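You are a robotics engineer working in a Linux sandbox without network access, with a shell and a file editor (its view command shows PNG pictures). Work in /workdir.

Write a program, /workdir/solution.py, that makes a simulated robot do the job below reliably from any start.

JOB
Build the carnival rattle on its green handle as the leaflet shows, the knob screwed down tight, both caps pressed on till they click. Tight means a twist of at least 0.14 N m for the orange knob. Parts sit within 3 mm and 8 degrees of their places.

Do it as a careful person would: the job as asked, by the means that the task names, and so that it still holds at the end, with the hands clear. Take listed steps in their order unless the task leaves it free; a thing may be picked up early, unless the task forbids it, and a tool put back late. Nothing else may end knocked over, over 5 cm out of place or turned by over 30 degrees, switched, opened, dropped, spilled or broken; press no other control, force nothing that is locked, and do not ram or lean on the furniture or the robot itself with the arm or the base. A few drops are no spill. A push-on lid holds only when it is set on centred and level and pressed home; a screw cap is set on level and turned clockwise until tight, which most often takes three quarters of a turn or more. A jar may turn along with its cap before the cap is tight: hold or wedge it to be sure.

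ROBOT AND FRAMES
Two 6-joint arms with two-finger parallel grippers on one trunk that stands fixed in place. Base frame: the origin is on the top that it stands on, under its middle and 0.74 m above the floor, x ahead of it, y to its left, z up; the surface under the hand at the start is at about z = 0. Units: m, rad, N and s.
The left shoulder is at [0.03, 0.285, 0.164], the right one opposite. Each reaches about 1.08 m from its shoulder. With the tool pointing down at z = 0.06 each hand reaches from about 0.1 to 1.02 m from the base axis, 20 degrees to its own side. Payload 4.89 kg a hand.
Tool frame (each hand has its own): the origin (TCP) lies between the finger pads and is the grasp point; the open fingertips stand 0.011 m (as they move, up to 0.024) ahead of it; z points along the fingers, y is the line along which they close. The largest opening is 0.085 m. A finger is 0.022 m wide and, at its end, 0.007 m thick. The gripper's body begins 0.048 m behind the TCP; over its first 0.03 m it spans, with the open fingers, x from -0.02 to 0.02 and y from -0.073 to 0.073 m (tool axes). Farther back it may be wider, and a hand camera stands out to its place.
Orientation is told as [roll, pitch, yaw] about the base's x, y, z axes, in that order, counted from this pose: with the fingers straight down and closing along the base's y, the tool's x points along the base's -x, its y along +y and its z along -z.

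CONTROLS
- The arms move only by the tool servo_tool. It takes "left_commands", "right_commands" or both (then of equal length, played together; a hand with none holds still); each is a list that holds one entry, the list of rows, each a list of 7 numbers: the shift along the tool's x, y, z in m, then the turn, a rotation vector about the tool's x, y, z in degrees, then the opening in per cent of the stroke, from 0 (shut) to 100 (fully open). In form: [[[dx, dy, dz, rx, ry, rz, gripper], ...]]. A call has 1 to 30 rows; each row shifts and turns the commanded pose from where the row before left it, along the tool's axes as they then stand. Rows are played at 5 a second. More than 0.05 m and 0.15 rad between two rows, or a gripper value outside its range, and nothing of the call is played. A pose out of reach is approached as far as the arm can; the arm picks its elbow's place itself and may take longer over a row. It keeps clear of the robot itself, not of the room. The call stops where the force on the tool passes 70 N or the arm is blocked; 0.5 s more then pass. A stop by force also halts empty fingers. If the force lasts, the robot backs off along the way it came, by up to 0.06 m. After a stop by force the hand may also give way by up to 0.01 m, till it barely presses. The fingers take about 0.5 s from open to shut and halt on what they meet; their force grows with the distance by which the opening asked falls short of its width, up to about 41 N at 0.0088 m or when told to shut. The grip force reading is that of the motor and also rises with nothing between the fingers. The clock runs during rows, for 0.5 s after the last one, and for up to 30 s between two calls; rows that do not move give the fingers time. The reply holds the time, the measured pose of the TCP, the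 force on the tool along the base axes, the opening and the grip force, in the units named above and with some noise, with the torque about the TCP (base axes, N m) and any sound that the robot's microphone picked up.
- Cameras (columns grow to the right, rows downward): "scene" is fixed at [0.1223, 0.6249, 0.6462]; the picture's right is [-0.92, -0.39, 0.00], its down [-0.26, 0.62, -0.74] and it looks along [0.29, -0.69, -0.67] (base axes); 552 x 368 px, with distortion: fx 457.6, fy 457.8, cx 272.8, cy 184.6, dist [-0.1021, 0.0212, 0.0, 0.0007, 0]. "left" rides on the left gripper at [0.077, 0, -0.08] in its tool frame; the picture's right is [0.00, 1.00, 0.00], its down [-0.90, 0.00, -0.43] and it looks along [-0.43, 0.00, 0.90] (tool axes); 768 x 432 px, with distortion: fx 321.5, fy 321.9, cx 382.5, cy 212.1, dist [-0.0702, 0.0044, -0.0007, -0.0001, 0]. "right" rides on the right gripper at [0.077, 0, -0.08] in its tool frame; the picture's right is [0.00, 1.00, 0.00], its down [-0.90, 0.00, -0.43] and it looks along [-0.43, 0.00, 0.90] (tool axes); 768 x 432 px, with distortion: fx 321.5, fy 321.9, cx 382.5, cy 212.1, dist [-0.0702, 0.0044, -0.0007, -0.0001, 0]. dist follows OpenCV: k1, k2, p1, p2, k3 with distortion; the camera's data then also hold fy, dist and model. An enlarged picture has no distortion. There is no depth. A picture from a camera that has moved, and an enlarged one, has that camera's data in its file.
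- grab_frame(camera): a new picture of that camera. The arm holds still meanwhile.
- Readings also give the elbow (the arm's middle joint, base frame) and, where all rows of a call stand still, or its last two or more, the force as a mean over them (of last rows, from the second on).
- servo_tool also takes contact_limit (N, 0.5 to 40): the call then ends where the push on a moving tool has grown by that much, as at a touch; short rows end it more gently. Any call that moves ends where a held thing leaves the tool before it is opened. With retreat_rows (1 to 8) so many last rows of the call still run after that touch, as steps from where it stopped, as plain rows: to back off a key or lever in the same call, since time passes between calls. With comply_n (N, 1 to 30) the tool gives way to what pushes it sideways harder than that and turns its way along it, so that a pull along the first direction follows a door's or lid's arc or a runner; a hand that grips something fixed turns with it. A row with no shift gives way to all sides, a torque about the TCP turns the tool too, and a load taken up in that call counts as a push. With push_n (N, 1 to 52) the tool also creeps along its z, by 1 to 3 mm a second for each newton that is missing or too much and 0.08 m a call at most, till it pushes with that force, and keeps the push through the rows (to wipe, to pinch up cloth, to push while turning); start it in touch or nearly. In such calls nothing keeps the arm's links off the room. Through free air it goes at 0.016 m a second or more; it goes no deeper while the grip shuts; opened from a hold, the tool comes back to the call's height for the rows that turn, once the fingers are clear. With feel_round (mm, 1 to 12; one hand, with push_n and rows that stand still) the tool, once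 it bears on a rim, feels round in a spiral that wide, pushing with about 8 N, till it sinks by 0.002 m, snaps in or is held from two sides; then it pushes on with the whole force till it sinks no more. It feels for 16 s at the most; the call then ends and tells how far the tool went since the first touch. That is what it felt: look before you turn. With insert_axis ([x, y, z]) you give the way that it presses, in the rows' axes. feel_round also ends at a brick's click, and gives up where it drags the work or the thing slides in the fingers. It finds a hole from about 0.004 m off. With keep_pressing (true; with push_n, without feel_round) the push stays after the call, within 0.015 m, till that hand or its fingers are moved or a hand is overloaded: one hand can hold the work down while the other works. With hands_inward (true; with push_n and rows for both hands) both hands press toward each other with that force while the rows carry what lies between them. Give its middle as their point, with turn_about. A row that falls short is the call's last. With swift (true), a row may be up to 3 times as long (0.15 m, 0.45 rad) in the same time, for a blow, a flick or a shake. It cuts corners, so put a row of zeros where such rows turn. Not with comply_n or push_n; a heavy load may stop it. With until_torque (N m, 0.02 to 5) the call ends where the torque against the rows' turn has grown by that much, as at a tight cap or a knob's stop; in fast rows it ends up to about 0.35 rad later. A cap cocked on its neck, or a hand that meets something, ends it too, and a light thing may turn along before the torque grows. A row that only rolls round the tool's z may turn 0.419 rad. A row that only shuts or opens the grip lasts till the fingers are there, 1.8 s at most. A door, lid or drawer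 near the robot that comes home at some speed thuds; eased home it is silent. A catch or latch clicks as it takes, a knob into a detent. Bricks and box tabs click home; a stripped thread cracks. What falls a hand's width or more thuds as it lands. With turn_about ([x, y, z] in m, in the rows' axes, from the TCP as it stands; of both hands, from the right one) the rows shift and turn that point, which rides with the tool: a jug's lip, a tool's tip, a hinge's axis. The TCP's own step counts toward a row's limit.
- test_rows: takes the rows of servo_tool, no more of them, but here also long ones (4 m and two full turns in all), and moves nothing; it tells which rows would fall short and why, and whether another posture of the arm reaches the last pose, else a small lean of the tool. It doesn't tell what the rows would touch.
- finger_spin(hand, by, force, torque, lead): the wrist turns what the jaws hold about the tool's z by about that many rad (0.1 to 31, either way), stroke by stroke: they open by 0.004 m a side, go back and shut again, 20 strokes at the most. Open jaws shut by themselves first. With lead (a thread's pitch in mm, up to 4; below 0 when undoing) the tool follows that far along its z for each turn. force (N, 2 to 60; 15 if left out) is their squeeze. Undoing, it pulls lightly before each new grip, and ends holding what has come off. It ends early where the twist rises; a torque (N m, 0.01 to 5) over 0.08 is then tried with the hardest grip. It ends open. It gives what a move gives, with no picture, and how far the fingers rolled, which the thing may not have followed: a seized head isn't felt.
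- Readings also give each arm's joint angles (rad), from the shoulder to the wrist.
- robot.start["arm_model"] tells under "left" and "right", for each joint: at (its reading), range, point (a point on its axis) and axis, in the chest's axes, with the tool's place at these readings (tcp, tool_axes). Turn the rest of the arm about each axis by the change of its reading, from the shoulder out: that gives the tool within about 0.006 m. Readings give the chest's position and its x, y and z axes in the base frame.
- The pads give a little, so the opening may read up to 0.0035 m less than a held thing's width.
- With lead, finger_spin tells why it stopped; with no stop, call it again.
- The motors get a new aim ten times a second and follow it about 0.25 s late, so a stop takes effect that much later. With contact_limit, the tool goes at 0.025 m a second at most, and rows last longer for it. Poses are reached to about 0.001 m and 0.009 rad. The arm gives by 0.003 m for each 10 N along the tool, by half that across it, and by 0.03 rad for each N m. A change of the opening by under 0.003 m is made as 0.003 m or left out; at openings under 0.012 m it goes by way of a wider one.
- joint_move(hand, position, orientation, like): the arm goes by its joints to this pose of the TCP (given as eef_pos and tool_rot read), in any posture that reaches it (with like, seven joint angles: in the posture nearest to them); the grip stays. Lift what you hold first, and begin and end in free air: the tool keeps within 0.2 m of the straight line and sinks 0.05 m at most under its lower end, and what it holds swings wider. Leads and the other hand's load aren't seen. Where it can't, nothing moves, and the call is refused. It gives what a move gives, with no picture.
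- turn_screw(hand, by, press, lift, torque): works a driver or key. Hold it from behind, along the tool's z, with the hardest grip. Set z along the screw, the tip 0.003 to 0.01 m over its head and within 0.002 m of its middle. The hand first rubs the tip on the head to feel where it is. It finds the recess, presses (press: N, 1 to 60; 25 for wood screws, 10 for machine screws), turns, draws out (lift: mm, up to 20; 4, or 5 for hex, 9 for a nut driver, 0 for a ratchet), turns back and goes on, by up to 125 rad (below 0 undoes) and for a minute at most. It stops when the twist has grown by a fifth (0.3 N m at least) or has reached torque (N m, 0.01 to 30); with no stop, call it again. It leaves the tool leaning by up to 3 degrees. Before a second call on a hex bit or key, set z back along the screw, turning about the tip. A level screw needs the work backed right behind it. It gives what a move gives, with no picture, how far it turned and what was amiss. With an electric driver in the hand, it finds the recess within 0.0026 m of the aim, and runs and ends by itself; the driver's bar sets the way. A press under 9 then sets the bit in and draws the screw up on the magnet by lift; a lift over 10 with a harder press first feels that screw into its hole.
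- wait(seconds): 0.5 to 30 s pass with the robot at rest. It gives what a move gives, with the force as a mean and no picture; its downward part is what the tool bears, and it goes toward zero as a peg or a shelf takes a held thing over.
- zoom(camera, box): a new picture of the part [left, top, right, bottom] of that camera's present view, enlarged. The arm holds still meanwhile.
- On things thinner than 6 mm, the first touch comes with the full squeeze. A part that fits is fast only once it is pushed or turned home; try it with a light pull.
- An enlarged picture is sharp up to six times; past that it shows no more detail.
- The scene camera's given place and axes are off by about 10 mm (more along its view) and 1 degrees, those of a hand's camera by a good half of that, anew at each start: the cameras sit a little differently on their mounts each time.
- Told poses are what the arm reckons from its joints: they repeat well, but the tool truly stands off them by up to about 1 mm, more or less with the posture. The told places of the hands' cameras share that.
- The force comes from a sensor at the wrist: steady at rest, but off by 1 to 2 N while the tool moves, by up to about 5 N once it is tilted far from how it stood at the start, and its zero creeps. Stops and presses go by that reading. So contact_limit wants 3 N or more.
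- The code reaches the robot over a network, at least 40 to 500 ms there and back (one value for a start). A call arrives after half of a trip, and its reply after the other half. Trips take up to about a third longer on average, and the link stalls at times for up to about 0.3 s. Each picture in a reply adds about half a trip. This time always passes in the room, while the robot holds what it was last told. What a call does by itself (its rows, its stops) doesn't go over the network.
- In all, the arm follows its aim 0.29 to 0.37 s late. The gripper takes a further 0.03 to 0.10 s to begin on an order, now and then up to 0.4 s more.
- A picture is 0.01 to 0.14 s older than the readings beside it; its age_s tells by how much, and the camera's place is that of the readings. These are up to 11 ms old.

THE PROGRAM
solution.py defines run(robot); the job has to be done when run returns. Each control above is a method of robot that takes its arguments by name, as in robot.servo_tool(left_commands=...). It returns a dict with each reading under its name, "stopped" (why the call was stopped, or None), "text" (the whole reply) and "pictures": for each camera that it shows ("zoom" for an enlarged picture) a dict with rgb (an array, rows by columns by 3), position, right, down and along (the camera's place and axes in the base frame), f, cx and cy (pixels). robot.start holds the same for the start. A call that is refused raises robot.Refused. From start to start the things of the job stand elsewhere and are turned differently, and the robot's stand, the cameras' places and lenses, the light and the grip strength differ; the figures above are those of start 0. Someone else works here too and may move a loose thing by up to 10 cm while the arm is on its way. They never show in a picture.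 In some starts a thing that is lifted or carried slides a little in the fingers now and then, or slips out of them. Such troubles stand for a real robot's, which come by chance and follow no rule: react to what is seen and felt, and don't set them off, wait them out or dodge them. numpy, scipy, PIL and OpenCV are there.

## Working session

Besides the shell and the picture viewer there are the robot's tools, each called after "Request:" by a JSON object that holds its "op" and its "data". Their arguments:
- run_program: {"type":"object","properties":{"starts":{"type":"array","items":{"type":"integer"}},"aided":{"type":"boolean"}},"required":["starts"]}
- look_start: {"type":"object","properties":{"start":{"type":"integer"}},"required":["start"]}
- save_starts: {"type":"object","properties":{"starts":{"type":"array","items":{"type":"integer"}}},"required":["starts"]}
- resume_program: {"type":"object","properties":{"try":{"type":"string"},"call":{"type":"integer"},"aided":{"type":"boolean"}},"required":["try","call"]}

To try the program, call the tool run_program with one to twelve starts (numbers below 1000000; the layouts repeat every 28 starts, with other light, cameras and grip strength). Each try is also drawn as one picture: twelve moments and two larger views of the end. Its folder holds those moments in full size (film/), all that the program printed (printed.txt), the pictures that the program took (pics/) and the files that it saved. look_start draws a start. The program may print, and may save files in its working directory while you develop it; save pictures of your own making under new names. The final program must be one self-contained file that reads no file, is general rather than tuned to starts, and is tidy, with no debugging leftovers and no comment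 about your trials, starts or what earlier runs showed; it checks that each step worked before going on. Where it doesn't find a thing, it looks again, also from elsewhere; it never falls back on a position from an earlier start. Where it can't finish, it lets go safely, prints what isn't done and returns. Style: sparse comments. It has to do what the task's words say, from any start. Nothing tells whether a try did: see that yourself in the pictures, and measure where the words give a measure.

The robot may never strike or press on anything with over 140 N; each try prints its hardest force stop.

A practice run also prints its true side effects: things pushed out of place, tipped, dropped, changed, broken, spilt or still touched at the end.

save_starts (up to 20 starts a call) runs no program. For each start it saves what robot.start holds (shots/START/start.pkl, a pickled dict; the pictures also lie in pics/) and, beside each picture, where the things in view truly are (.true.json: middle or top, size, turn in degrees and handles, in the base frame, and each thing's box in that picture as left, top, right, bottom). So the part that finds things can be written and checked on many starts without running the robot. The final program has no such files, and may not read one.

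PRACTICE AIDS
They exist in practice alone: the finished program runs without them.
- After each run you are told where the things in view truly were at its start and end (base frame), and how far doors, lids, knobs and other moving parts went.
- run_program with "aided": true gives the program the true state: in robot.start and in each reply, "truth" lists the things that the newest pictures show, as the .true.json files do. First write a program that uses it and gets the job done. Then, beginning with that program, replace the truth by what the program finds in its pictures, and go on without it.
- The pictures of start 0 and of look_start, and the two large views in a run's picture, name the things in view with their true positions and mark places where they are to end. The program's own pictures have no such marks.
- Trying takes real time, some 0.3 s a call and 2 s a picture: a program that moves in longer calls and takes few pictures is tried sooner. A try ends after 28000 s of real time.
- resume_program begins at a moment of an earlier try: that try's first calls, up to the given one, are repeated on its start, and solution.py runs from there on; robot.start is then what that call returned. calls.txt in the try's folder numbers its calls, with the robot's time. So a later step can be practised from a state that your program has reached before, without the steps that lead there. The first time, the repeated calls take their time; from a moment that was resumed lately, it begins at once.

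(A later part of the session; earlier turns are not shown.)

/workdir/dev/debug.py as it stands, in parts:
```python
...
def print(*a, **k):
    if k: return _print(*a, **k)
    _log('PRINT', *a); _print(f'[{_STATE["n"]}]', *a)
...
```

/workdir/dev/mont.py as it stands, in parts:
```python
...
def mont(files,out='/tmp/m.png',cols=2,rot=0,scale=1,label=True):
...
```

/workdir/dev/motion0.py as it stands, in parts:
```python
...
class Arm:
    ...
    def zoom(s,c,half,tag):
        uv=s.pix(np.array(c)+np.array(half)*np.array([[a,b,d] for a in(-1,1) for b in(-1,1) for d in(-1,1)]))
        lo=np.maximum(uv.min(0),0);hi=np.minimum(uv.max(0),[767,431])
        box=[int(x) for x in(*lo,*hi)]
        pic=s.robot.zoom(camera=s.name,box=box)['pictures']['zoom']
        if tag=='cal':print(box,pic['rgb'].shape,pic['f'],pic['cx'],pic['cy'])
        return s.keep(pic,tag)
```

```bash
cd /workdir && cat src/f_job.py
```

```text
# ---------------------------------------------------------------- handling

APPROACH = 0.07
STAND_OFF = 0.026
MOST_LEAN = 58 * DEG
TILTS = np.array([0, 6, -6, 10, -10, 14, -14, 21, -21, 32, -32, 45, -45, 55, -55]) * DEG
ROLLS = np.array([0, 8, -8]) * DEG
SLIDES = np.array([0, 2.5, -2.5, 5, -5, 8, -8]) * MM


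@dataclass
class Plan:
    """The tool's pose in the part's frame as it comes (take) and once the pads have squared the part (grasp),
    the part's attitude (stance) and pose (goal) at the end, and how the other hand is to take it there (sequel)."""
    cost: float
    take: np.ndarray
    grasp: np.ndarray
    width: float
    opening: float = 0.0
    bite: float = 1.0
    stance: np.ndarray = None
    goal: np.ndarray = None
    sequel: 'Plan' = None


def square_on(grip, spare, A=pose()):
    G = A @ grip.frame @ pose(UP * (grip.depth - tip(grip.width)))
    return Plan(grip.cost, G, G, grip.width, grip.width + 2 * spare)


def upright(part, grasp):
    """The part's attitude for fitting, with a cost; None if the tool would lean too far."""
    S = FLIP if part.flips and grasp[2, 2] > 0 else pose()
    return S if angle((S @ grasp)[:3, 2], -UP) < 23 * DEG else None, 0.0


def righting(part, grasp):
    """As upright, or, to right a small part by a tumble, nearly upright or on its side."""
    S = FLIP if part.flips and grasp[2, 2] > 0 else pose()
    lean = swing((S @ grasp)[:3, 2], -UP)
    size = angle((S @ grasp)[:3, 2], -UP)
    if size < (MOST_LEAN if part.long else 38 * DEG):
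        return S, 0.0
    for tilt, cost in ((min(size - 38 * DEG, 24 * DEG), 0), (90 * DEG, 2)):
        if not part.long and abs(size - tilt) < MOST_LEAN:
            S = pose(R=rotv(lean * tilt / size)) @ S
            return shifted(S, UP * (part.shape.lo[2] - part.bottom(S))), cost + tilt
    return None, np.inf


def any_way(part, grasp):
    return pose(), 0.0


def onto(places):
    return lambda pick: [replace(pick, goal=place @ pick.stance) for place in places]


class Hands(Bench):
    """Plans grasps that touch nothing else, picks parts up and gets them out of awkward places."""

    def way_room(self, T, opening, things, roughly=False):
        """The room of the hand at T and on its way out from there."""
        gap, out = 8 * MM, backed(T, APPROACH)
        way = [T, backed(T, 0.02), backed(T, 0.045), out, shifted(out, UP * 0.035), shifted(out, UP * 0.07)]
        for coarse, S in product([True] if roughly else [True, False], way):
            if gap > 0:
                gap = min(gap, self.room(apply(S, hand_points(round(opening / MM), coarse)), things))
        return gap

    def comes_free(self, T, load, things):
        """Whether a load (points in the tool frame) passes everything on the way out from T."""
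        out = backed(T, APPROACH)
        way = [backed(T, d) for d in np.arange(0.012, APPROACH, 3 * MM)]
        way += [shifted(out, UP * d) for d in np.arange(0, 0.09, 3 * MM)]
        return gap_to(things, np.vstack([apply(S, load) for S in way])) > -1.4 * MM

    def clearing(self, T, width, things, most):
        """How far over T the hand has room to let go, and that room; None if it is more than most."""
        for lift in np.arange(0.3 * MM, most, MM):
            gap = self.way_room(shifted(T, UP * lift), width + 8 * MM, things)
            if gap > MM:
                return lift, gap
        return None

    def grasps(self, part, stance):
        """All ways to lay the pads on the part's faces with the fingertips clear of what it lies on."""
        bottom = part.bottom(part.T)
        for grip, tilt, roll in product(part.grips, TILTS, ROLLS[:1 if part.long else 3]):
            F = part.T @ grip.frame
            turn = tilt + np.round(np.arctan2(-F[2, 0], -F[2, 2]) / (np.pi / 2)) * np.pi / 2
            square = grip.frame @ pose(R=rotv(Y * turn))
            rolled = square @ pose(R=rotv(X * roll))
            T = part.T @ rolled
            S, base = stance(part, square)
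            if S is None or abs(F[2, 1]) > 0.6 or T[2, 2] > -np.cos(MOST_LEAN):
                continue
            base += grip.cost + 2 * abs(tilt) + 12 * abs(roll) + self.arm.awkward(T)
            face, full = grip.face @ rotv(Y * turn), max(grip.depth, 5 * MM * abs(np.sin(turn)))
            for slide in SLIDES:
                ends = apply(T, corners((slide, 0, full), (0.011, grip.width / 2 + 0.011, 0)))
                backs = [max(0, (floor + 1.6 * MM - ends[:, 2]).max() / -T[2, 2]) for floor in (self.floor(ends), bottom)]
                for back in backs[:1 + (backs[1] > backs[0] + MM)]:
                    bite = full - back - face[np.abs(face[:, 0] - slide) < 9.5 * MM, 2].min(initial=1)
                    if bite > min(3.5 * MM, 0.4 * np.ptp(grip.face[:, 2])):
                        tcp = pose((slide, 0, full - back - tip(grip.width)))
                        cost = base + 50 * abs(slide) + max(0, 1 - bite / (6.5 * MM)) * 2
                        yield Plan(cost, rolled @ tcp, square @ tcp, grip.width, bite=bite, stance=S)

    def picks(self, part, things, stance, most=24):
        """The best ways to take hold of the part where it lies."""
        points, plans = part.shape.points[::4], []
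        for plan in sorted(self.grasps(part, stance), key=lambda p: p.cost):
            if len(plans) >= most and plan.cost > min(p.cost for p in plans):
                break
            T, load = part.T @ plan.take, apply(inv(plan.grasp), points)
            gap, spare = max((self.way_room(T, plan.width + 2 * spare, things) + spare, spare)
                             for spare in (5 * MM, 2.5 * MM))
            gap -= spare
            if (gap > 0.8 * MM and hand_shape(round(plan.width / MM) + 3).distance(load).min() > 0
                    and self.comes_free(T, load, things)):
                seen = self.sight(backed(T, STAND_OFF), apply(T, load[::2]), things)
                plan.cost += (13 * MM - gap - spare) / (8 * MM) + (gap < 2 * MM) + 1 - seen
                plan.opening = plan.width + 2 * spare
                plans.append(plan)
        return sorted(plans, key=lambda p: p.cost)[:most]

    def arms_for(self, part):
        """Puts the arm nearer to the part to use, then the other one."""
        first = self.nearer(part.T[:3, 3])
        for arm in (first, self.other(first)):
            self.use(arm)
            yield arm

    def plan(self, part, stance, ends, drop=8 * MM):
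        """The best way to bring the part to one of the goals that ends(pick) offers, or None."""
        things, held = self.things(part), self.arm.part is part
        for arm in [self.arm] if held else self.arms_for(part):
            picks = ([Plan(0, None, inv(arm.held), arm.width, stance=stance(part, inv(arm.held))[0])] if held
                     else self.picks(part, things, stance))
            pairs = [replace(end, cost=end.cost + arm.awkward(end.goal @ end.grasp))
                     for pick in picks if pick.stance is not None for end in ends(pick)]
            plans = []
            for plan in sorted(pairs, key=lambda p: p.cost):
                clear = len(plans) < 30 and self.clearing(plan.goal @ plan.grasp, plan.width, things, drop)
                if clear:
                    plans.append(replace(plan, cost=plan.cost + 150 * clear[0] + 1 - clear[1] / (8 * MM)))
            for plan in sorted(plans, key=lambda p: p.cost):
                put, way = plan.goal @ plan.grasp, [arm.aim]
                if not held:
                    out = backed(part.T @ plan.take, APPROACH)
                    way = arm.route(arm.aim, out) + [part.T @ plan.take, out]
                if arm.reaches(way + arm.route(way[-1], shifted(put, UP * APPROACH)) + [put]):
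                    return plan
        return None

    def grasp(self, part, plan, look=True):
        """Closes the fingers on the part, after a last look at it."""
        arm = self.arm
        arm.grip = 100 * plan.opening / STROKE
        arm.travel(backed(part.T @ plan.take, APPROACH), gently=True)
        arm.exit = arm.aim[:3, 3]
        arm.move(backed(part.T @ plan.take, STAND_OFF), step=5 * MM, contact_limit=6)
        if look and self.sight(arm.T, apply(part.T, part.shape.points), self.hand() + self.things(part)) > 0.3:
            known = part.T
            if not self.glance(part, [known], 5 * MM, 0.5):
                part.T = known
                raise Trouble(f'the {part.name} is no longer where it was')
        T = part.T @ plan.take
        arm.settle(backed(T, STAND_OFF), np.zeros((1, 3)), 0.6 * MM)
        if not arm.attempt(T, step=3 * MM, contact_limit=6) and (T - arm.T)[:3, 3] @ T[:3, 2] > 1.5 * MM:
            raise Trouble(f'the fingers met something beside the {part.name}')
        if plan.bite < 3 * MM:
            arm.touch_down()
        arm.open(0)
        if not max(plan.width - 4 * MM, 1.2 * MM) < arm.width < plan.width + 2.5 * MM:
            arm.open(plan.opening)
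            raise Trouble(f'the fingers did not get the {part.name}')

    def carry(self, part, plan):
        arm = self.arm
        arm.part, arm.held, part.T = part, inv(plan.grasp) @ plan.take @ inv(arm.T) @ part.T, None

    def bring(self, part, *purpose):
        """Picks the part up, unless it is held, in a way that serves the purpose; returns the plan or None."""
        plan = self.plan(part, *purpose)
        if plan and self.arm.part is None:
            self.grasp(part, plan)
            self.carry(part, plan)
            self.arm.withdraw()
        return plan

    def measure_hold(self):
        """Sees how the part sits in the fingers."""
        arm, part = self.arm, self.arm.part
        shape = part.shape
        view = arm.view(apply(arm.T @ arm.held, corners((shape.lo + shape.hi) / 2, (shape.hi - shape.lo) / 2 + 7 * MM)))
        view.screens = self.hand()[:1]
        sigma = [0.7 * MM, MM, 4 * MM, DEG, 4 * DEG, 1e-4 if part.turns > 12 else 2 * DEG]
        slides = [(0, 0, MM)] + list(product((0, 5, 10), (0, 4, -4, 9, -9, 15, -15, 22, -22, 30, -30), [8 * MM]))
        best, best_score = None, 0.5
        for sunk, pitch, radius in slides:
            for _, T in search(view, shape, [arm.T @ nudged(arm.held, np.r_[UP * sunk * MM, Y * pitch * DEG])], radius):
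                x, share = align([view], shape, lambda x, k: arm.T @ nudged(arm.held, x), sigma, (14, 10, 6, 4, 3, 3),
                                 offset(inv(arm.T) @ T, arm.held))
                score = share - min(0.25, 0.01 * np.abs(x[[0, 2, 4]]) @ (4 / MM, 1 / MM, 1 / DEG))
                if score > best_score:
                    best, best_score = nudged(arm.held, x), score
            if best_score > 0.85:
                break
        if best is None:
            raise Trouble(f'the {part.name} is not seen in the fingers')
        arm.held = best

    def release(self):
        arm = self.arm
        arm.part.T, arm.part = arm.T @ arm.held, None
        arm.exit = backed(arm.aim, APPROACH)[:3, 3]
        arm.withdraw()

    def to_come(self, parts):
        return [(p.shape, self.rig @ p.seat) for p in parts]

    def free_spots(self, part):
        """One or two places on the board with room all round for the part."""
        grid = np.array([(x, y, BOARD_TOP) for x in np.arange(-0.2, 0.31, 0.01) for y in np.arange(-0.02, 0.131, 0.01)])
        P = apply(self.rig, grid)
        gap = np.minimum(0.045, -self.beyond(P) - part.radius)
        for shape, T in self.things(part) + self.to_come(self.parts):
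            for z, wide in ((0.01, 0), (0.006, 0), (0.044, 0.02), (0.09, 0.035)):
                d = shape.distance(apply(inv(T), P + UP * z))
                gap = np.minimum(gap, d - part.radius - wide * (apply(T, shape.corners)[:, 2].max() > 0.05))
        worth = gap - 0.03 * np.linalg.norm(P - (self.arm.T if part.T is None else part.T)[:3, 3], axis=1)
        best = np.argmax(worth)
        second = np.argmax(worth - (np.linalg.norm(P - P[best], axis=1) < 0.08))
        return P[[best, second] if gap[second] > min(0.03, 0.8 * gap[best]) else [best]]

    def free_places(self, part):
        if part.long:
            return [self.rig @ part.home @ turned(UP, a) for a in (0, 180)]
        return [pose(P - UP * part.shape.lo[2], yaw=a * DEG) for P in self.free_spots(part) for a in range(0, 360, 30)]

    def set_aside(self, part):
        """Moves a part to a free place, upright or a step nearer to upright; tells whether there was a way."""
        plan = self.bring(part, righting, onto(self.free_places(part)))
        if plan is None:
            return False
        arm = self.arm
        arm.travel(arm.raised(plan.goal @ plan.grasp))
        with suppress(Trouble):
            self.measure_hold()
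        T = plan.goal @ inv(arm.held)
        lift, _ = self.clearing(T, arm.width, self.things(), 0.015) or (0, 0)
        arm.travel(shifted(T, UP * (lift + 0.008)), gently=True)
        arm.lower(T[2, 3] + lift, 5)
        self.release()
        part.fell = None
        if part.tilt(part.T) > 5 * DEG or part.T[2, 3] > plan.goal[2, 3] + 2.5 * MM:
            part.fell, part.T = part.T, None
        return True

    def put_down(self):
        """Frees the hand: sets what it holds aside or, failing that, lays it down as it sits in the fingers."""
        arm, part = self.arm, self.arm.part
        if part and not self.set_aside(part):
            R = tool_rotation(-arm.side * np.pi / 2)
            arm.travel(arm.raised(pose(self.free_spots(part)[0] - R @ arm.held[:3, 3], R)))
            arm.lower(0, 5)
            self.release()
            part.fell, part.T = part.T, None

    def make_room(self, part):
        """Sets a close neighbour aside."""
        near = [p for p in self.parts if p is not part and p.T is not None and not (p.placed or p.long or self.arm.part)
                and part.shape.distance(apply(inv(part.T), p.T[:3, 3])) < 0.05]
        return any(self.set_aside(p) for p in near)

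    def offers(self, part, pick):
        """Poses in which to hold the part out so that the other hand gets a grasp fit, or nearer to fit, for building."""
        side, meeting_point = self.arm.side, np.array([self.rig[0, 3] + 0.09, 0, 0.27])
        giver = [(hand_shape(round(pick.width / MM) + 8, 8), pick.grasp)]
        for grip, A in product(part.grips, part.alike):
            sequel = square_on(grip, 9 * MM, A)
            a, b = pick.grasp[:3, 2], sequel.take[:3, 2]
            half = angle(a, b) / 2
            fit = upright(part, sequel.take)[0] is not None
            if not 35 * DEG < half < 57 * DEG or not (fit or b[2] < a[2] - 0.4):
                continue
            if gap_to(giver, apply(sequel.take, hand_points(round(sequel.opening / MM)))) > 7 * MM:
                axes = [(0, s * np.sin(half), -np.cos(half)) for s in (-side, side)] + [-X]
                R = Rotation.align_vectors(axes, [a, b, pick.grasp[:3, 0]], [1, 1, 0.1])[0].as_matrix()
                goal = pose(meeting_point, R)
                cost = pick.cost + sequel.cost + 3 * (not fit) + self.other(self.arm).awkward(goal @ sequel.take)
< truncated lines 296-304 >
        self.measure_hold()
        self.arm, part.T = taker, giver.T @ giver.held
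        try:
            self.grasp(part, plan.sequel, look=False)
        except Trouble:
            taker.withdraw()
            part.T, part.misses = None, part.misses + 1
            self.use(giver)
            raise
        self.carry(part, plan.sequel)
        giver.part, giver.exit, taker.exit = None, backed(giver.aim, APPROACH)[:3, 3], None
        giver.withdraw()
        giver.travel(giver.rest)
        return True

    def shifts(self, part, things):
        """Free ways along which to slide the part, each with its cost: to room for the hand, not off the board."""
        P = apply(part.T, part.shape.points[::4]) + UP * MM
        hands = [apply(part.T @ plan.take, hand_points(round(plan.width / MM) + 16, True)) + UP * 2 * MM
                 for plan in sorted(self.grasps(part, any_way), key=lambda plan: plan.cost)[:30:3]]
        on_board, margin = self.beyond(part.T[:3, 3]) < 0, min(4 * MM, gap_to(things, P) - 1.5 * MM)

        def cost(shift):
            end = part.T[:3, 3] + shift
            x, y, _ = apply(inv(self.rig), end)
            return (12 * np.linalg.norm(shift) - 40 * min(np.hypot(x - np.clip(x, -0.02, 0.14), y), 0.11)
                    - sum(0.7 for hand in hands if self.room(hand + shift, things) > 6 * MM)
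                    + 250 * on_board * max(0, self.beyond(end) + 0.015))

        found, now = [], cost(0 * X)
        for way in np.c_[circle(2, n=24), np.zeros(24)] @ self.rig[:3, :3].T:
            for length in (0.012, 0.02, 0.03, 0.045, 0.07, 0.1, 0.14):
                path = np.vstack([P + way * s for s in np.arange(0.004, length + MM, 0.004)])
                if gap_to(things, path) < margin or np.any(self.floor(path) > path[:, 2] + 4 * MM):
                    break
                found.append((way * length, cost(way * length)))
        return [option for option in found if option[1] < now - 0.2] or found

    def strokes(self, part):
        """Ways to slide the part with the shut fingertips, best first: start, shift, and whether they bear on it."""
        things, P, middle = self.things(part), apply(part.T, part.shape.points[::5]), part.T[:3, 3]
        shifts, options = self.shifts(part, things), []
        for shift, cost in islice(cycle(shifts), 6000):
            on_top, off = self.chance.random() < 0.35, self.chance.uniform(-1, 1)
            lean = 50 * DEG * self.chance.random() ** 0.5
            R = tool_rotation(np.arctan2(shift[1], shift[0]) + self.chance.integers(4) * np.pi / 2,
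                              rotv(UP * self.chance.integers(16) * np.pi / 8) @ Y * lean)
            cost += lean + abs(off) + on_top * (1 + 3 * (lean > 30 * DEG)) + self.arm.awkward(pose(middle, R))
            options.append((cost, R, shift, on_top, off))
        tips = np.array([(x, y, tip(0)) for x in np.linspace(-0.011, 0.011, 7) for y in np.linspace(-0.0076, 0.0076, 5)])
        steps = np.arange(0, 1.4 * part.radius + 0.03, 2 * MM)
        for _, R, shift, on_top, off in sorted(options, key=lambda option: option[0]):
            way, ends = unit(shift), tips @ R.T
            across, back = np.cross(UP, way), UP if on_top else -way
            spot = middle + across * off * max(9 * MM, 0.35 * np.ptp(P @ across)) + way * 0.2 * np.ptp(P @ way)
            ends = ends[ends[:, 2] < ends[:, 2].min() + (2.5 * MM if on_top else 0.6 * np.ptp(P[:, 2]))]
            T = pose(np.r_[spot[:2] - ends[:, :2].mean(0), self.floor(spot) + 2 * MM - ends[:, 2].min()], R)
            near = hand_shape(0, 4).distance(apply(inv(T), P - np.outer(steps, back)[:, None])).min(1) < 2.5 * MM
            T, shift = shifted(T, back * steps[near].max(initial=0) + back * 2 * MM), shift + way * 3 * MM * (not on_top)
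            stations = [shifted(T, shift * k - UP * 2 * MM * on_top) for k in (1, 0, 0.5, 0.25, 0.75)]
            free = (self.way_room(S, 0, things, roughly) > 0.8 * MM for roughly in (True, False) for S in stations)
            if near.any() and all(free) and self.way_room(T, 0, [(part.shape, part.T)]) > MM:
                yield T, shift, on_top

    def slide(self, part):
        """Pushes or draws a part that cannot be gripped where it lies into the open; tells whether there was a way."""
        for arm in [] if self.arm.part or part.T[2, 3] > 0.06 else self.arms_for(part):
            for T, shift, on_top in islice(self.strokes(part), 25):
                if arm.reaches(arm.route(arm.aim, backed(T, APPROACH)) + [T, shifted(T, shift)]):
                    arm.grip = 0.0
                    arm.travel(backed(T, APPROACH), gently=True)
                    arm.exit = arm.aim[:3, 3]
                    arm.move(shifted(T, UP * MM), step=5 * MM, contact_limit=6)
                    arm.touch_down()
                    for _ in range(2):
                        start = shifted(arm.T, UP * (-1.3 if on_top else 0.6) * MM)
                        end = pose(np.r_[(T[:3, 3] + shift)[:2], start[2, 3]], T[:3, :3])
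                        arm.attempt(start)
                        if arm.attempt(end, step=4 * MM, contact_limit=4):
                            break
                    part.fell, part.T = shifted(part.T, (arm.T - T)[:3, 3] * (1 - UP)), None
                    arm.attempt(shifted(arm.T, UP * 2 * MM - unit(shift) * 3 * MM))
                    arm.exit = backed(arm.aim, APPROACH)[:3, 3]
                    arm.withdraw()
                    return True
        return False

    def loosen(self, part):
        """Does one thing toward a good grasp of the part; tells whether there was anything to do."""
        return self.set_aside(part) or self.hand_over(part) or self.make_room(part) or self.slide(part)


# ---------------------------------------------------------------- building

TWIST = 0.25
PATIENCE = 5400


class Job(Hands):
    def guides(self, part):
        """What the part goes onto, each with the x (rig frame) at which the two meet."""
        if part is self.tongue:
            return [(self.block, 0.114), (self.spindle, 0)]
        if part is self.block or part in self.caps:
            return [(self.blue, 0.12)]
        return [(self.spindle, 0)] + {self.blue: [(self.post, 0.118)], self.checked: [(self.blue, 0.12)]}.get(part, [])

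    def seat(self, part):
        guides, xs = zip(*self.guides(part))
        frames = [g.T @ inv(g.seat) for g in guides]
        marks = [apply(F, (x, 0, g.seat[2, 3] + g.shape.hi[2] - 8 * MM)) for F, x, g in zip(frames, xs, guides)]
        along = (marks[1] - marks[0]) / (xs[1] - xs[0]) if len(marks) > 1 else frames[0][:3, 0]
        fixed = slice(1 if part is self.blue else 2)
        anchor = pose((*np.mean(marks[fixed], 0)[:2], self.rig[2, 3]), yaw=np.arctan2(along[1], along[0]))
        return anchor @ shifted(part.seat, -X * np.mean(xs[fixed]))

    def in_place(self, part):
        if part.T is None:
            return False
        seat = self.seat(part)
        if part.turns >= 12:
            seat = pose(seat[:3, 3], yaw=yaw_of(part.T))
        high = 6 * MM if part is self.knob else 3.2 * MM
        for A in part.alike:
            miss = apply(part.T @ A, part.shape.corners * 0.8) - apply(seat, part.shape.corners * 0.8)
            if np.abs(miss[:, :2]).max() < 2.8 * MM and -3 * MM < miss[:, 2].min() and miss[:, 2].max() < high:
                part.T = part.T @ A
                return True
        return False

    def sight_guide(self, part, guide):
        """With the tool turned as it will be, looks past the held part at what that goes onto."""
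        arm = self.arm
        shape = PIN_TIPS if guide is self.blue and self.block.placed else guide.shape
        points = apply(guide.T, shape.points)
        points = points[points[:, 2] > points[:, 2].max() - 0.012][::3]
        T = arm.raised(self.seat(part) @ inv(arm.held))
        options = [shifted(T, T[:3, :3] @ (x, y, 0) * [1, 1, 0])
                   for x in (0, 0.03, -0.03, -0.06) for y in (0, 0.02, -0.02, 0.035, -0.035)]
        around = np.vstack([points + d * 2 * MM for d in (X, -X, Y, -Y)])
        arm.travel(max(options, key=lambda G: self.sight(G, around, self.hand(G)) - 2 * np.linalg.norm((G - T)[:3, 3])
                       + 0.05 * self.chance.random()))
        low = points * [1, 1, 0] + UP * 0.1
        view = self.picture(np.vstack([corners(P, 0.02) for P in np.vstack([points, low])[::5]]), guide)
        sigma = [MM, MM, 0.4 * MM, 0.2 * DEG, 0.2 * DEG, 0.2 * DEG if shape is PIN_TIPS else DEG]
        starts = [guide.T] + [T for _, T in search(view, shape, [guide.T], 3 * MM)]
        T, share = max((refine([view], shape, T, sigma) for T in starts), key=lambda f: f[1])
        if share < 0.35:
            raise Trouble(f'the place for the {part.name} is not seen as it should be')
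        guide.T = T

    def threaded(self, part):
        """How far over its seat the part may be let go without leaving its guide."""
        return min(8 * MM, part.entry - part.bottom(part.seat) - 2.2 * MM)

    def fetch(self, part):
        """Gets the part into the fingers in a way in which it can be fitted."""
        for _ in range(8):
            self.locate(part)
            seat = self.seat(part)
            places = [seat @ turned(UP, 360 * k / part.turns) for k in range(part.turns)]
            plan = self.bring(part, upright, onto(places), self.threaded(part))
            if plan:
                self.arm.held = self.arm.held @ inv(plan.goal) @ seat
                return
            if not self.loosen(part):
                break
        raise Trouble(f'there is no way to take the {part.name}')

    def set_on(self, part):
        """Lines the held part up with its guides, lowers it home and lets go."""
        arm = self.arm
        for guide, _ in self.guides(part):
            self.sight_guide(part, guide)
        self.measure_hold()
        feeling = self.chance.normal(0, 0.25 * MM * min(part.misses, 4), 3) * [1, 1, 0]
        T = shifted(self.seat(part), feeling) @ inv(arm.held)
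        clear = self.clearing(T, arm.width, self.things(), self.threaded(part))
        if not clear:
            raise Trouble(f'the {part.name} has slid too far in the fingers')
        over = shifted(T, UP * (part.entry + 5 * MM - part.bottom(part.seat)))
        arm.move(shifted(over, UP * 0.015), over)
        ends = np.outer([-0.7, 0.7], X * part.shape.hi[0])
        arm.settle(over, apply(arm.held, ends), 0.25 * MM if part is self.tongue else 0.4 * MM)
        arm.exit, arm.sounds = arm.aim[:3, 3], ''
        arm.lower(T[2, 3] + clear[0], 5 if part is self.tongue else 8)
        if arm.T[2, 3] > T[2, 3] + clear[0] + part.proud and 'snap' not in arm.sounds:
            part.misses += 1
            raise Trouble(f'the {part.name} did not go on')
        self.release()
        part.clicked = 'snap' in arm.sounds

    def confirm(self, part):
        for _ in range(2):
            seat = self.seat(part)
            guesses = [seat @ turned(UP, a) for a in ((0, 10, 20) if part is self.knob else (0,))]
            if self.study(part, [guesses], [], 5 * MM) and self.in_place(part):
                return
        part.fell = seat
        raise Trouble(f'the {part.name} is not seen in its place')

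    def tighten(self, knob):
        plans = [square_on(grip, 5 * MM) for grip in knob.grips]
        knob.T = pose(knob.T[:3, 3], yaw=yaw_of(knob.T))
        self.grasp(knob, min(plans, key=lambda p: self.arm.awkward(knob.T @ p.take)))
        arm = self.arm
        arm.press(6, keep=True)
        for _ in range(3):
            stopped = arm.spin(31, TWIST)
            if stopped:
                break
        arm.withdraw()
        if 'torque' not in (stopped or ''):
            raise Trouble('the knob did not come tight')

    def press_home(self, cap):
        arm = self.arm
        T = pose(cap.T[:3, 3] + UP * (cap.shape.hi[2] + tip(0)), tool_rotation(-arm.side * np.pi / 2))
        arm.grip, arm.sounds = 0.0, ''
        arm.travel(shifted(T, UP * 0.008))
        arm.lower(T[2, 3] - 2 * MM, 5, MM)
        for force in (20, 35, 50):
            arm.press(force)
            cap.clicked |= 'snap' in arm.sounds
            if cap.clicked:
                break
        arm.withdraw()
        if not cap.clicked:
            raise Trouble(f'the {cap.name} did not click')

    def fit(self, part):
        self.locate(part)
        if not part.placed and not self.in_place(part):
            self.fetch(part)
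            self.set_on(part)
            self.confirm(part)
        part.placed = True
        if part is self.knob:
            self.tighten(part)
        elif part in self.caps:
            self.press_home(part)
        part.done = True

    def locate(self, part):
        if self.arm.part is not part:
            self.put_down()
            if part.T is None:
                self.scan()
            if part.T is None:
                raise Trouble(f'the {part.name} was not found')

    def clear_site(self, part):
        """Moves a part away if the growing rattle would shut it in."""
        earlier = self.parts[:self.parts.index(part)]
        for _ in range(6):
            self.locate(part)
            things = self.things(part, *earlier) + self.to_come(earlier)
            picks = [] if self.arm.part else self.picks(part, things, upright, 1)
            if picks:
                return picks[0].cost > 1.6 and self.set_aside(part)
            if not self.loosen(part):
                return

    def persist(self, step, *on, times=16):
        for k in range(1, times + 1):
            try:
                self.arm.withdraw()
                if k % 4 == 0:
                    self.put_down()
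                    self.follow_rig()
                return step(*on)
            except (Trouble, self.robot.Refused) as why:
                print('Trying again:', why)
                for part in self.parts:
                    if not part.placed and self.arm.part is None:
                        part.T = None
                if self.arm.reply['time_s'] > PATIENCE:
                    break
        raise Trouble('too many tries')

    def build(self):
        self.use(self.right)
        self.find_rig()
        self.calibrate()
        self.use(self.left)
        self.calibrate()
        self.assemble()

    def assemble(self):
        for part in self.parts:
            if not part.long and not self.blue.placed:
                with suppress(Trouble):
                    self.persist(self.clear_site, part, times=5)
        for part in self.parts:
            if not part.done:
                self.persist(self.fit, part)

    def finish(self):
        self.put_down()
        self.arm.travel(self.arm.rest)


def run(robot):
    job = Job(robot)
    try:
        job.build()
    except (Trouble, robot.Refused) as why:
        print(f'Giving up ({why}). Not fitted:', ', '.join(p.name for p in job.parts if not p.done))
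    with suppress(Trouble):
        job.persist(job.finish, times=3)
```

```bash
cd /workdir && cat dev/mont.py | head -30; python3 - <<'E'
import sys
sys.path.insert(0,'dev')
from mont import mont
import glob
f=[]
for s in (1001,1011):
    a=sorted(glob.glob(f'runs/039_start{s}/pics/*.png'))
    f+=a[-2:]
print(f)
mont(f,cols=2,scale=1,label=True)
E
for s in 1001 1002 1003 1004 1005 1006 1007 1008 1009 1010 1011 1012; do echo "$s $(awk '{print $4}' runs/039_start$s/calls.txt | sort | uniq -c | tr '\n' ' ' | tr -s ' ')"; done; awk '{print $4}' runs/039_start1004/calls.txt | uniq -c | awk '$1>8{print NR, $0}'
```

```text
import sys
from PIL import Image, ImageDraw
def mont(files,out='/tmp/m.png',cols=2,rot=0,scale=1,label=True):
    ims=[Image.open(f).convert('RGB') for f in files]
    if rot: ims=[i.rotate(rot,expand=True) for i in ims]
    if scale!=1: ims=[i.resize((int(i.width*scale),int(i.height*scale)),Image.LANCZOS) for i in ims]
    W=max(i.width for i in ims);H=max(i.height for i in ims)
    rows=(len(ims)+cols-1)//cols
    im=Image.new('RGB',(W*cols,H*rows))
    for k,i in enumerate(ims):
        if label: ImageDraw.Draw(i).text((3,3),'/'.join(files[k].split('/')[-3::2]),fill=(255,255,0))
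        im.paste(i,((k%cols)*W,(k//cols)*H))
    im.save(out)
if __name__=='__main__':
    import argparse
    a=argparse.ArgumentParser();a.add_argument('f',nargs='+');a.add_argument('-c',type=int,default=2);a.add_argument('-r',type=int,default=0);a.add_argument('-s',type=float,default=1);a.add_argument('-o',default='/tmp/m.png')
    a=a.parse_args();mont(a.f,a.o,a.c,a.r,a.s)
['runs/039_start1001/pics/405_zoom.png', 'runs/039_start1001/pics/407_zoom.png', 'runs/039_start1011/pics/363_zoom.png', 'runs/039_start1011/pics/365_zoom.png']
1001  2 finger_spin 3 grab_frame 275 servo_tool 12 test_rows 75 zoom 
1002  2 finger_spin 4 grab_frame 258 servo_tool 12 test_rows 86 zoom 
1003  2 finger_spin 2 grab_frame 237 servo_tool 10 test_rows 70 zoom 
1004  2 finger_spin 6 grab_frame 299 servo_tool 389 test_rows 80 zoom 
1005  2 finger_spin 2 grab_frame 245 servo_tool 14 test_rows 71 zoom 
1006  2 finger_spin 2 grab_frame 215 servo_tool 9 test_rows 68 zoom 
1007  2 finger_spin 2 grab_frame 244 servo_tool 10 test_rows 70 zoom 
1008  2 finger_spin 3 grab_frame 222 servo_tool 10 test_rows 72 zoom 
1009  2 finger_spin 3 grab_frame 243 servo_tool 11 test_rows 79 zoom 
1010  2 finger_spin 2 grab_frame 221 servo_tool 9 test_rows 69 zoom 
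1011  2 finger_spin 3 grab_frame 239 servo_tool 11 test_rows 71 zoom 
1012  2 finger_spin 2 grab_frame 237 servo_tool 10 test_rows 69 zoom 
35      30 test_rows
37      30 test_rows
40      13 servo_tool
50      30 test_rows
52      31 test_rows
59       9 servo_tool
79      10 servo_tool
90      14 servo_tool
119      12 servo_tool
138      30 test_rows
140      30 test_rows
142      30 test_rows
144      30 test_rows
147      11 servo_tool
157      30 test_rows
159      30 test_rows
161      30 test_rows
163      30 test_rows
165      10 test_rows
166      11 servo_tool
```

View /tmp/m.png

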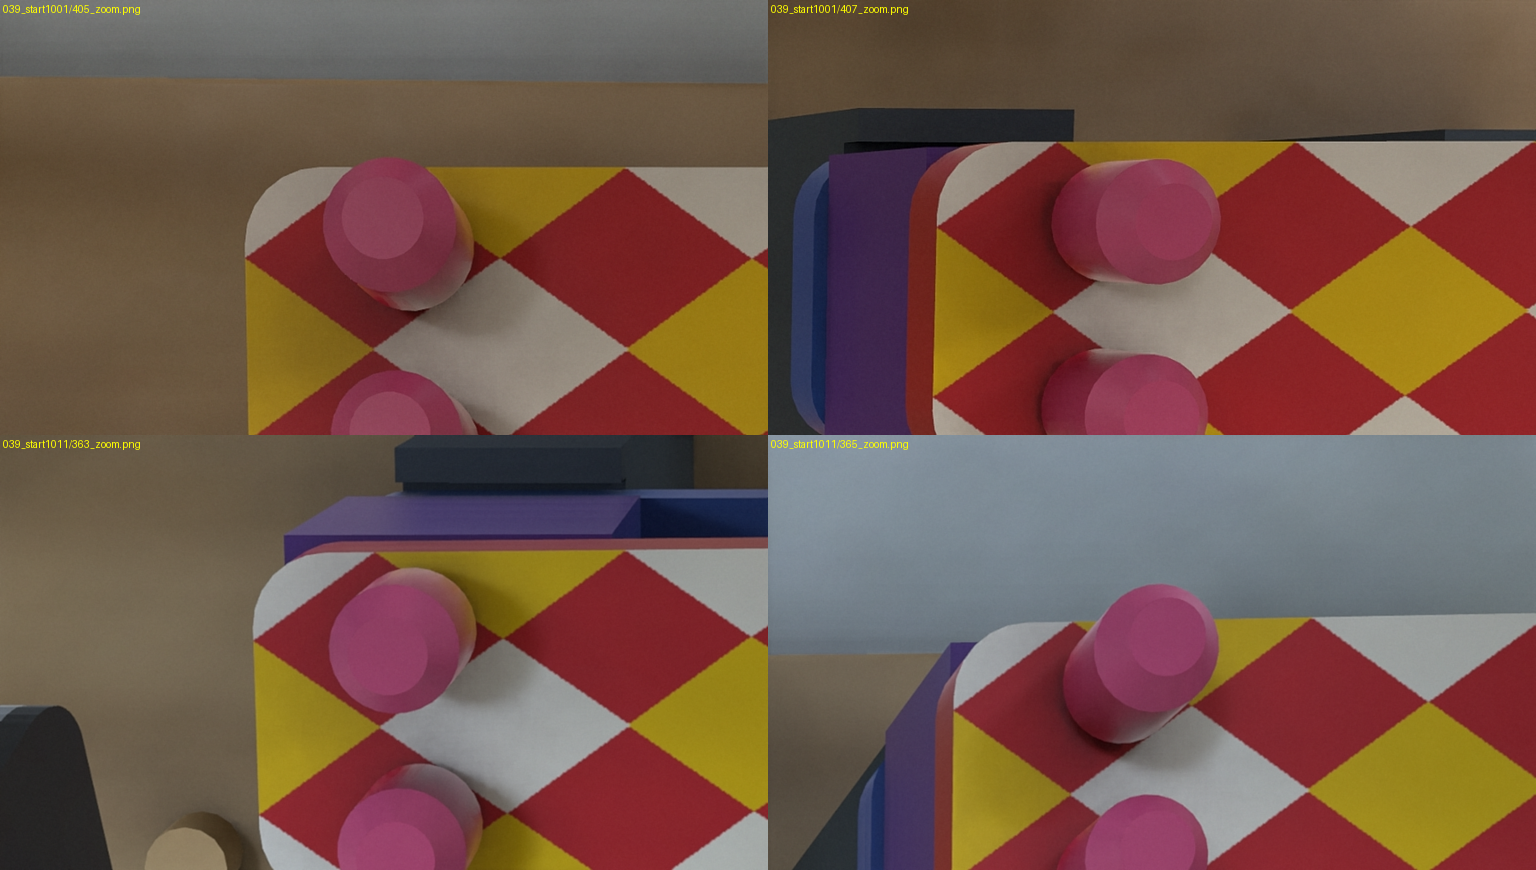

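```bash
cd /workdir && python3 - <<'E'
import sys
sys.path.insert(0,'dev')
from mont import mont
import glob
f=[]
for s in (1001,1011):
    a=sorted(glob.glob(f'runs/039_start{s}/pics/*zoom.png'))
    n=len(a)
    print(s,[x[-12:-9] for x in a[-38:]])
a=sorted(glob.glob(f'runs/039_start1001/pics/*zoom.png'))[-36:-16]
b=sorted(glob.glob(f'runs/039_start1011/pics/*zoom.png'))[-34:-14]
mont(a+b,cols=8,scale=0.26,label=True)
E
```

```text
1001 ['186', '189', '194', '203', '205', '206', '224', '226', '233', '241', '243', '244', '253', '255', '260', '270', '271', '283', '285', '290', '301', '302', '315', '317', '320', '335', '342', '343', '350', '352', '365', '378', '380', '385', '394', '395', '405', '407']
1011 ['154', '165', '167', '174', '183', '185', '186', '201', '203', '208', '219', '221', '222', '230', '232', '238', '246', '247', '255', '257', '262', '270', '271', '281', '283', '286', '301', '311', '312', '322', '324', '335', '341', '346', '355', '356', '363', '365']
```

View /tmp/m.png

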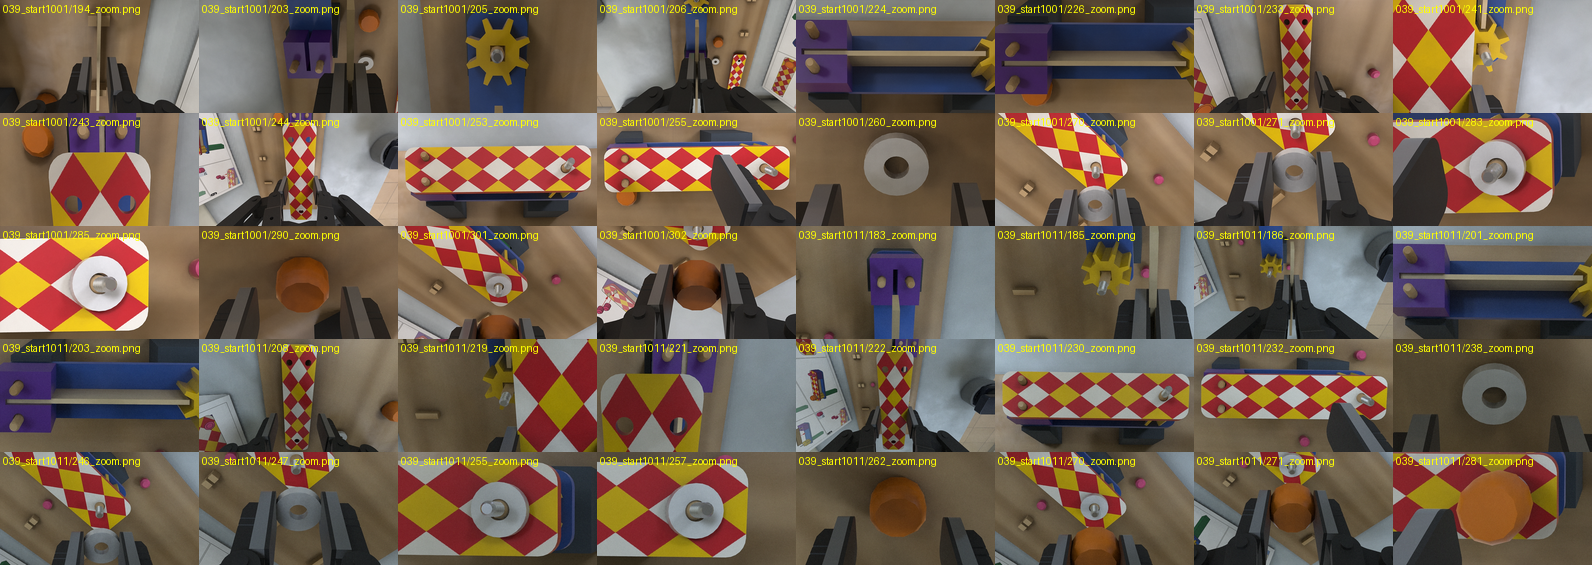

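```bash
cd /workdir && ls src; cat src/d_*.py
```

```text
a_geometry.py
b_models.py
c_vision.py
d_arm.py
e_bench.py
f_job.py


# ---------------------------------------------------------------- an arm

CLEAR_HEIGHT = 0.185


class Arm:
    def __init__(self, robot, name):
        self.robot, self.name = robot, name
        self.side = 1 if name == 'left' else -1
        self.grip = 100.0
        self.sounds = ''
        self.read(robot.start)
        self.aim = self.T
        self.lens = robot.start['pictures'][name]
        self.gains = ROOM_TONE / tone(self.lens['rgb'])
        u, _, v = np.linalg.svd(np.stack([self.lens[k] for k in ('right', 'down', 'along')], 1))
        self.mount = inv(self.T) @ pose(self.lens['position'], u @ v)
        self.base = np.array(robot.start['arm_model'][name]['point'][0])
        self.rest = pose((0.42, 0.68 * self.side, 0.38), DOWN)
        self.part = self.held = self.exit = None

    def read(self, reply):
        self.T = pose(reply[self.name + '_eef_pos'],
                      Rotation.from_euler('xyz', reply[self.name + '_tool_rot']).as_matrix() @ DOWN)
        self.width = reply[self.name + '_grip_width']
        self.force = np.array(reply[self.name + '_wrist_force'])
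        self.sounds += ' '.join(line for line in reply.get('text', '').split('\n') if line.startswith('heard'))
        self.reply = reply
        return reply

    def rows(self, way, step, turn=0.14):
        rows, A = [], self.aim
        for B in way:
            shift, spin, R = B[:3, 3] - A[:3, 3], logr(inv(A) @ B), A[:3, :3]
            n = max(1, int(np.ceil(max(np.linalg.norm(shift) / step, np.linalg.norm(spin) / turn))))
            for _ in range(n):
                rows.append([float(v) for v in (*(shift @ R / n), *(spin / n / DEG), self.grip)])
                R = R @ rotv(spin / n)
            A = B
        return rows

    def still(self, n=1):
        return [[0, 0, 0, 0, 0, 0, self.grip]] * n

    def play(self, rows, **options):
        """Returns why the rows were stopped, or None."""
        for k in range(0, len(rows), 30):
            reply = self.read(self.robot.servo_tool(**{self.name + '_commands': [rows[k:k + 30]]}, **options))
            if self.part and self.width < 1.2 * MM:
                part, self.part, self.aim = self.part, None, self.T
                part.fell = self.T @ self.held
                raise Trouble(f'the {part.name} slipped out of the fingers')
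            if reply['stopped']:
                self.aim = self.T
                return reply['stopped']
        return None

    def attempt(self, *way, step=0.04, **options):
        """Moves along the poses; tells whether the last one was reached."""
        if self.play(self.rows(way, step) + self.still(), **options):
            return False
        miss = offset(self.T, way[-1])
        reached = np.linalg.norm(miss[:3]) < 4 * MM and np.linalg.norm(miss[3:]) < 2 * DEG
        self.aim = nudged(way[-1], miss / 2) if reached else self.T
        return reached

    def move(self, *way, **options):
        if not self.attempt(*way, **options):
            raise Trouble(f'the {self.name} arm did not arrive: {self.reply["stopped"]}')

    def heading(self, T):
        """The tool's turn about its own axis, within the range that the wrist can cover."""
        R = rotv(swing(T[:3, 2], -UP)) @ T[:3, :3] @ DOWN
        middle = -self.side * np.pi / 4
        return middle + wrap(yaw_of(R) - middle)

    def awkward(self, T):
        """A cost for wrist turns far from the middle of the range, for leaning, and for a wrist near the arm's base."""
        turn = abs(self.heading(T) + self.side * np.pi / 4)
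        cramped = max(0, 0.248 - np.linalg.norm(backed(T, 0.195)[:2, 3] - self.base[:2]))
        return 0.1 * turn ** 2 + (turn > 140 * DEG) + max(0, angle(T[:3, 2], -UP) - 0.3) + 200 * cramped

    def raised(self, T):
        """T, or the pose over it at which the hand and its load clear everything."""
        load = [apply(self.held, self.part.shape.corners)] if self.part else []
        outline = np.vstack([hand_points(round(self.width / MM), True)] + load)
        return shifted(T, UP * max(0, CLEAR_HEIGHT - apply(T, outline)[:, 2].min()))

    def route(self, *stations):
        """Up, across and down."""
        keys = [np.r_[T[:3, 3], swing(-UP, T[:3, 2]), self.heading(T)] for T in stations]
        way = [self.raised(pose(q[:3], tool_rotation(q[6], q[3:6])))
               for a, b in zip(keys, keys[1:]) for q in np.linspace(a, b, 2 + int(np.abs(b - a)[3:].max()))]
        way = [T for T, before in zip(way, [stations[0]] + way) if np.abs(T - before).max() > 1e-4]
        return way if way and np.abs(way[-1] - stations[-1]).max() < 1e-4 else way + [stations[-1]]

    def travel(self, goal, gently=False):
        """Goes to the goal over the top of everything, by a detour if the straight way is out of reach."""
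        detours = [[pose((x, y * self.side, 0.3), tool_rotation(self.heading(goal) * share))]
                   for x, y, share in ((0.36, 0.1, 0.5), (0.34, 0.3, 0), (0.4, -0.1, 1))]
        for via in [[]] + detours:
            way = self.route(self.aim, *via, goal)
            if via and not self.reaches(way):
                continue
            descent = [way.pop()] if gently and len(way) > 1 and way[-2][2, 3] > goal[2, 3] + MM else []
            if self.attempt(*way):
                return self.move(*descent, step=5 * MM, contact_limit=8) if descent else None
            if self.reply['stopped']:
                break
        raise Trouble(f'the {self.name} arm could not get there')

    def withdraw(self):
        """Lets go of all but a carried part, backs out the way it came and rises clear."""
        if self.part is None and self.grip == 0 and self.width > 1.2 * MM:
            self.open(self.width + 8 * MM)
        if self.exit is not None:
            way = self.exit - self.aim[:3, 3]
            self.attempt(shifted(self.aim, way * 0.02 / max(0.02, np.linalg.norm(way))), step=5 * MM)
            self.attempt(pose(self.exit, self.aim[:3, :3]), step=0.02)
            self.exit = None
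        if self.raised(self.aim)[2, 3] > self.aim[2, 3] + MM:
            self.attempt(self.raised(self.aim))

    def reaches(self, way):
        rows = self.rows(way, 4, np.pi)
        try:
            return 'every row is in reach' in self.robot.test_rows(**{self.name + '_commands': [rows]})['text']
        except self.robot.Refused:
            return False

    def settle(self, goal, points, within):
        """Comes at the goal anew till the points (tool frame) stand that near to their places, sideways."""
        for k in range(12):
            if np.linalg.norm((apply(self.T, points) - apply(goal, points))[:, :2], axis=1).max() < within * (1 + k / 12):
                return
            away = nudged(goal, np.array([2 * MM, 2 * MM, 2 * MM, DEG, DEG, DEG]) * [(-1) ** k, (-1) ** k, 1, 0, 0, 1])
            self.move(away, away, goal)

    def open(self, width):
        self.grip = float(np.clip(100 * width / STROKE, 0, 100))
        self.play(self.still(2))

    def lower(self, z, limit, step=2 * MM):
        """Goes straight down to the height z; tells whether something was met before."""
        bearing = self.force[2] + 0.6 * limit
        for _ in range(3):
            if self.T[2, 3] < z + 0.6 * MM:
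                break
            self.attempt(shifted(self.aim, UP * (z - self.T[2, 3])), step=step, contact_limit=limit)
            if self.reply['stopped'] or self.force[2] > bearing:
                return True
        return False

    def touch_down(self):
        """Brings the fingertips lightly onto the surface just under them."""
        self.attempt(shifted(self.aim, -UP * 8 * MM), step=MM, contact_limit=4)

    def press(self, force, keep=False):
        """Pushes along the tool with that force, then eases off."""
        self.play(self.still(6), push_n=force)
        if not keep:
            self.play(self.still(4), push_n=3)
        self.aim = self.T

    def spin(self, by, torque):
        """Turns what lies between the fingers along its thread; returns why that stopped, or None."""
        reply = self.read(self.robot.finger_spin(hand=self.name, by=by, force=15, torque=torque, lead=float(np.sign(by))))
        self.aim, self.grip = self.T, 100 * self.width / STROKE
        return reply['stopped']

    def view(self, points=None):
        """A picture of the whole field, or an enlarged one round the points."""
        lens, camera = self.lens, self.T @ self.mount
        K = np.array([[lens['f'], 0, lens['cx']], [0, lens.get('fy', lens['f']), lens['cy']], [0, 0, 1]], float)
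        dist = np.array(lens.get('dist', np.zeros(5)), float)
        size = np.array(lens['rgb'].shape[1::-1])
        if points is None:
            rgb = self.robot.grab_frame(camera=self.name)['pictures'][self.name]['rgb']
            wide = np.round(size * 1.15).astype(int)
            flat = np.array([[lens['f'], 0, wide[0] / 2], [0, lens['f'], wide[1] / 2], [0, 0, 1]])
            maps = cv2.initUndistortRectifyMap(K, dist, None, flat, tuple(wide), cv2.CV_32FC1)
            return View({'rgb': cv2.remap(rgb, *maps, cv2.INTER_LINEAR), 'f': lens['f'],
                         'cx': wide[0] / 2, 'cy': wide[1] / 2}, camera, self.gains)
        Q = apply(inv(camera), points)
        Q = np.c_[np.clip(Q[:, :2] / np.maximum(Q[:, 2:], 0.01), -1.5, 1.5), np.ones(len(Q))]
        uv = cv2.projectPoints(Q, np.zeros(3), np.zeros(3), K, dist)[0][:, 0]
        half = np.clip(np.ptp(uv, axis=0) / 2, size / 12, size / 2 - 1)
        mid = np.clip((uv.min(0) + uv.max(0)) / 2, half, size - 1 - half)
        window = [int(v) for v in (*(mid - half), *(mid + half))]
        return View(self.robot.zoom(camera=self.name, box=window)['pictures']['zoom'], camera, self.gains)
```

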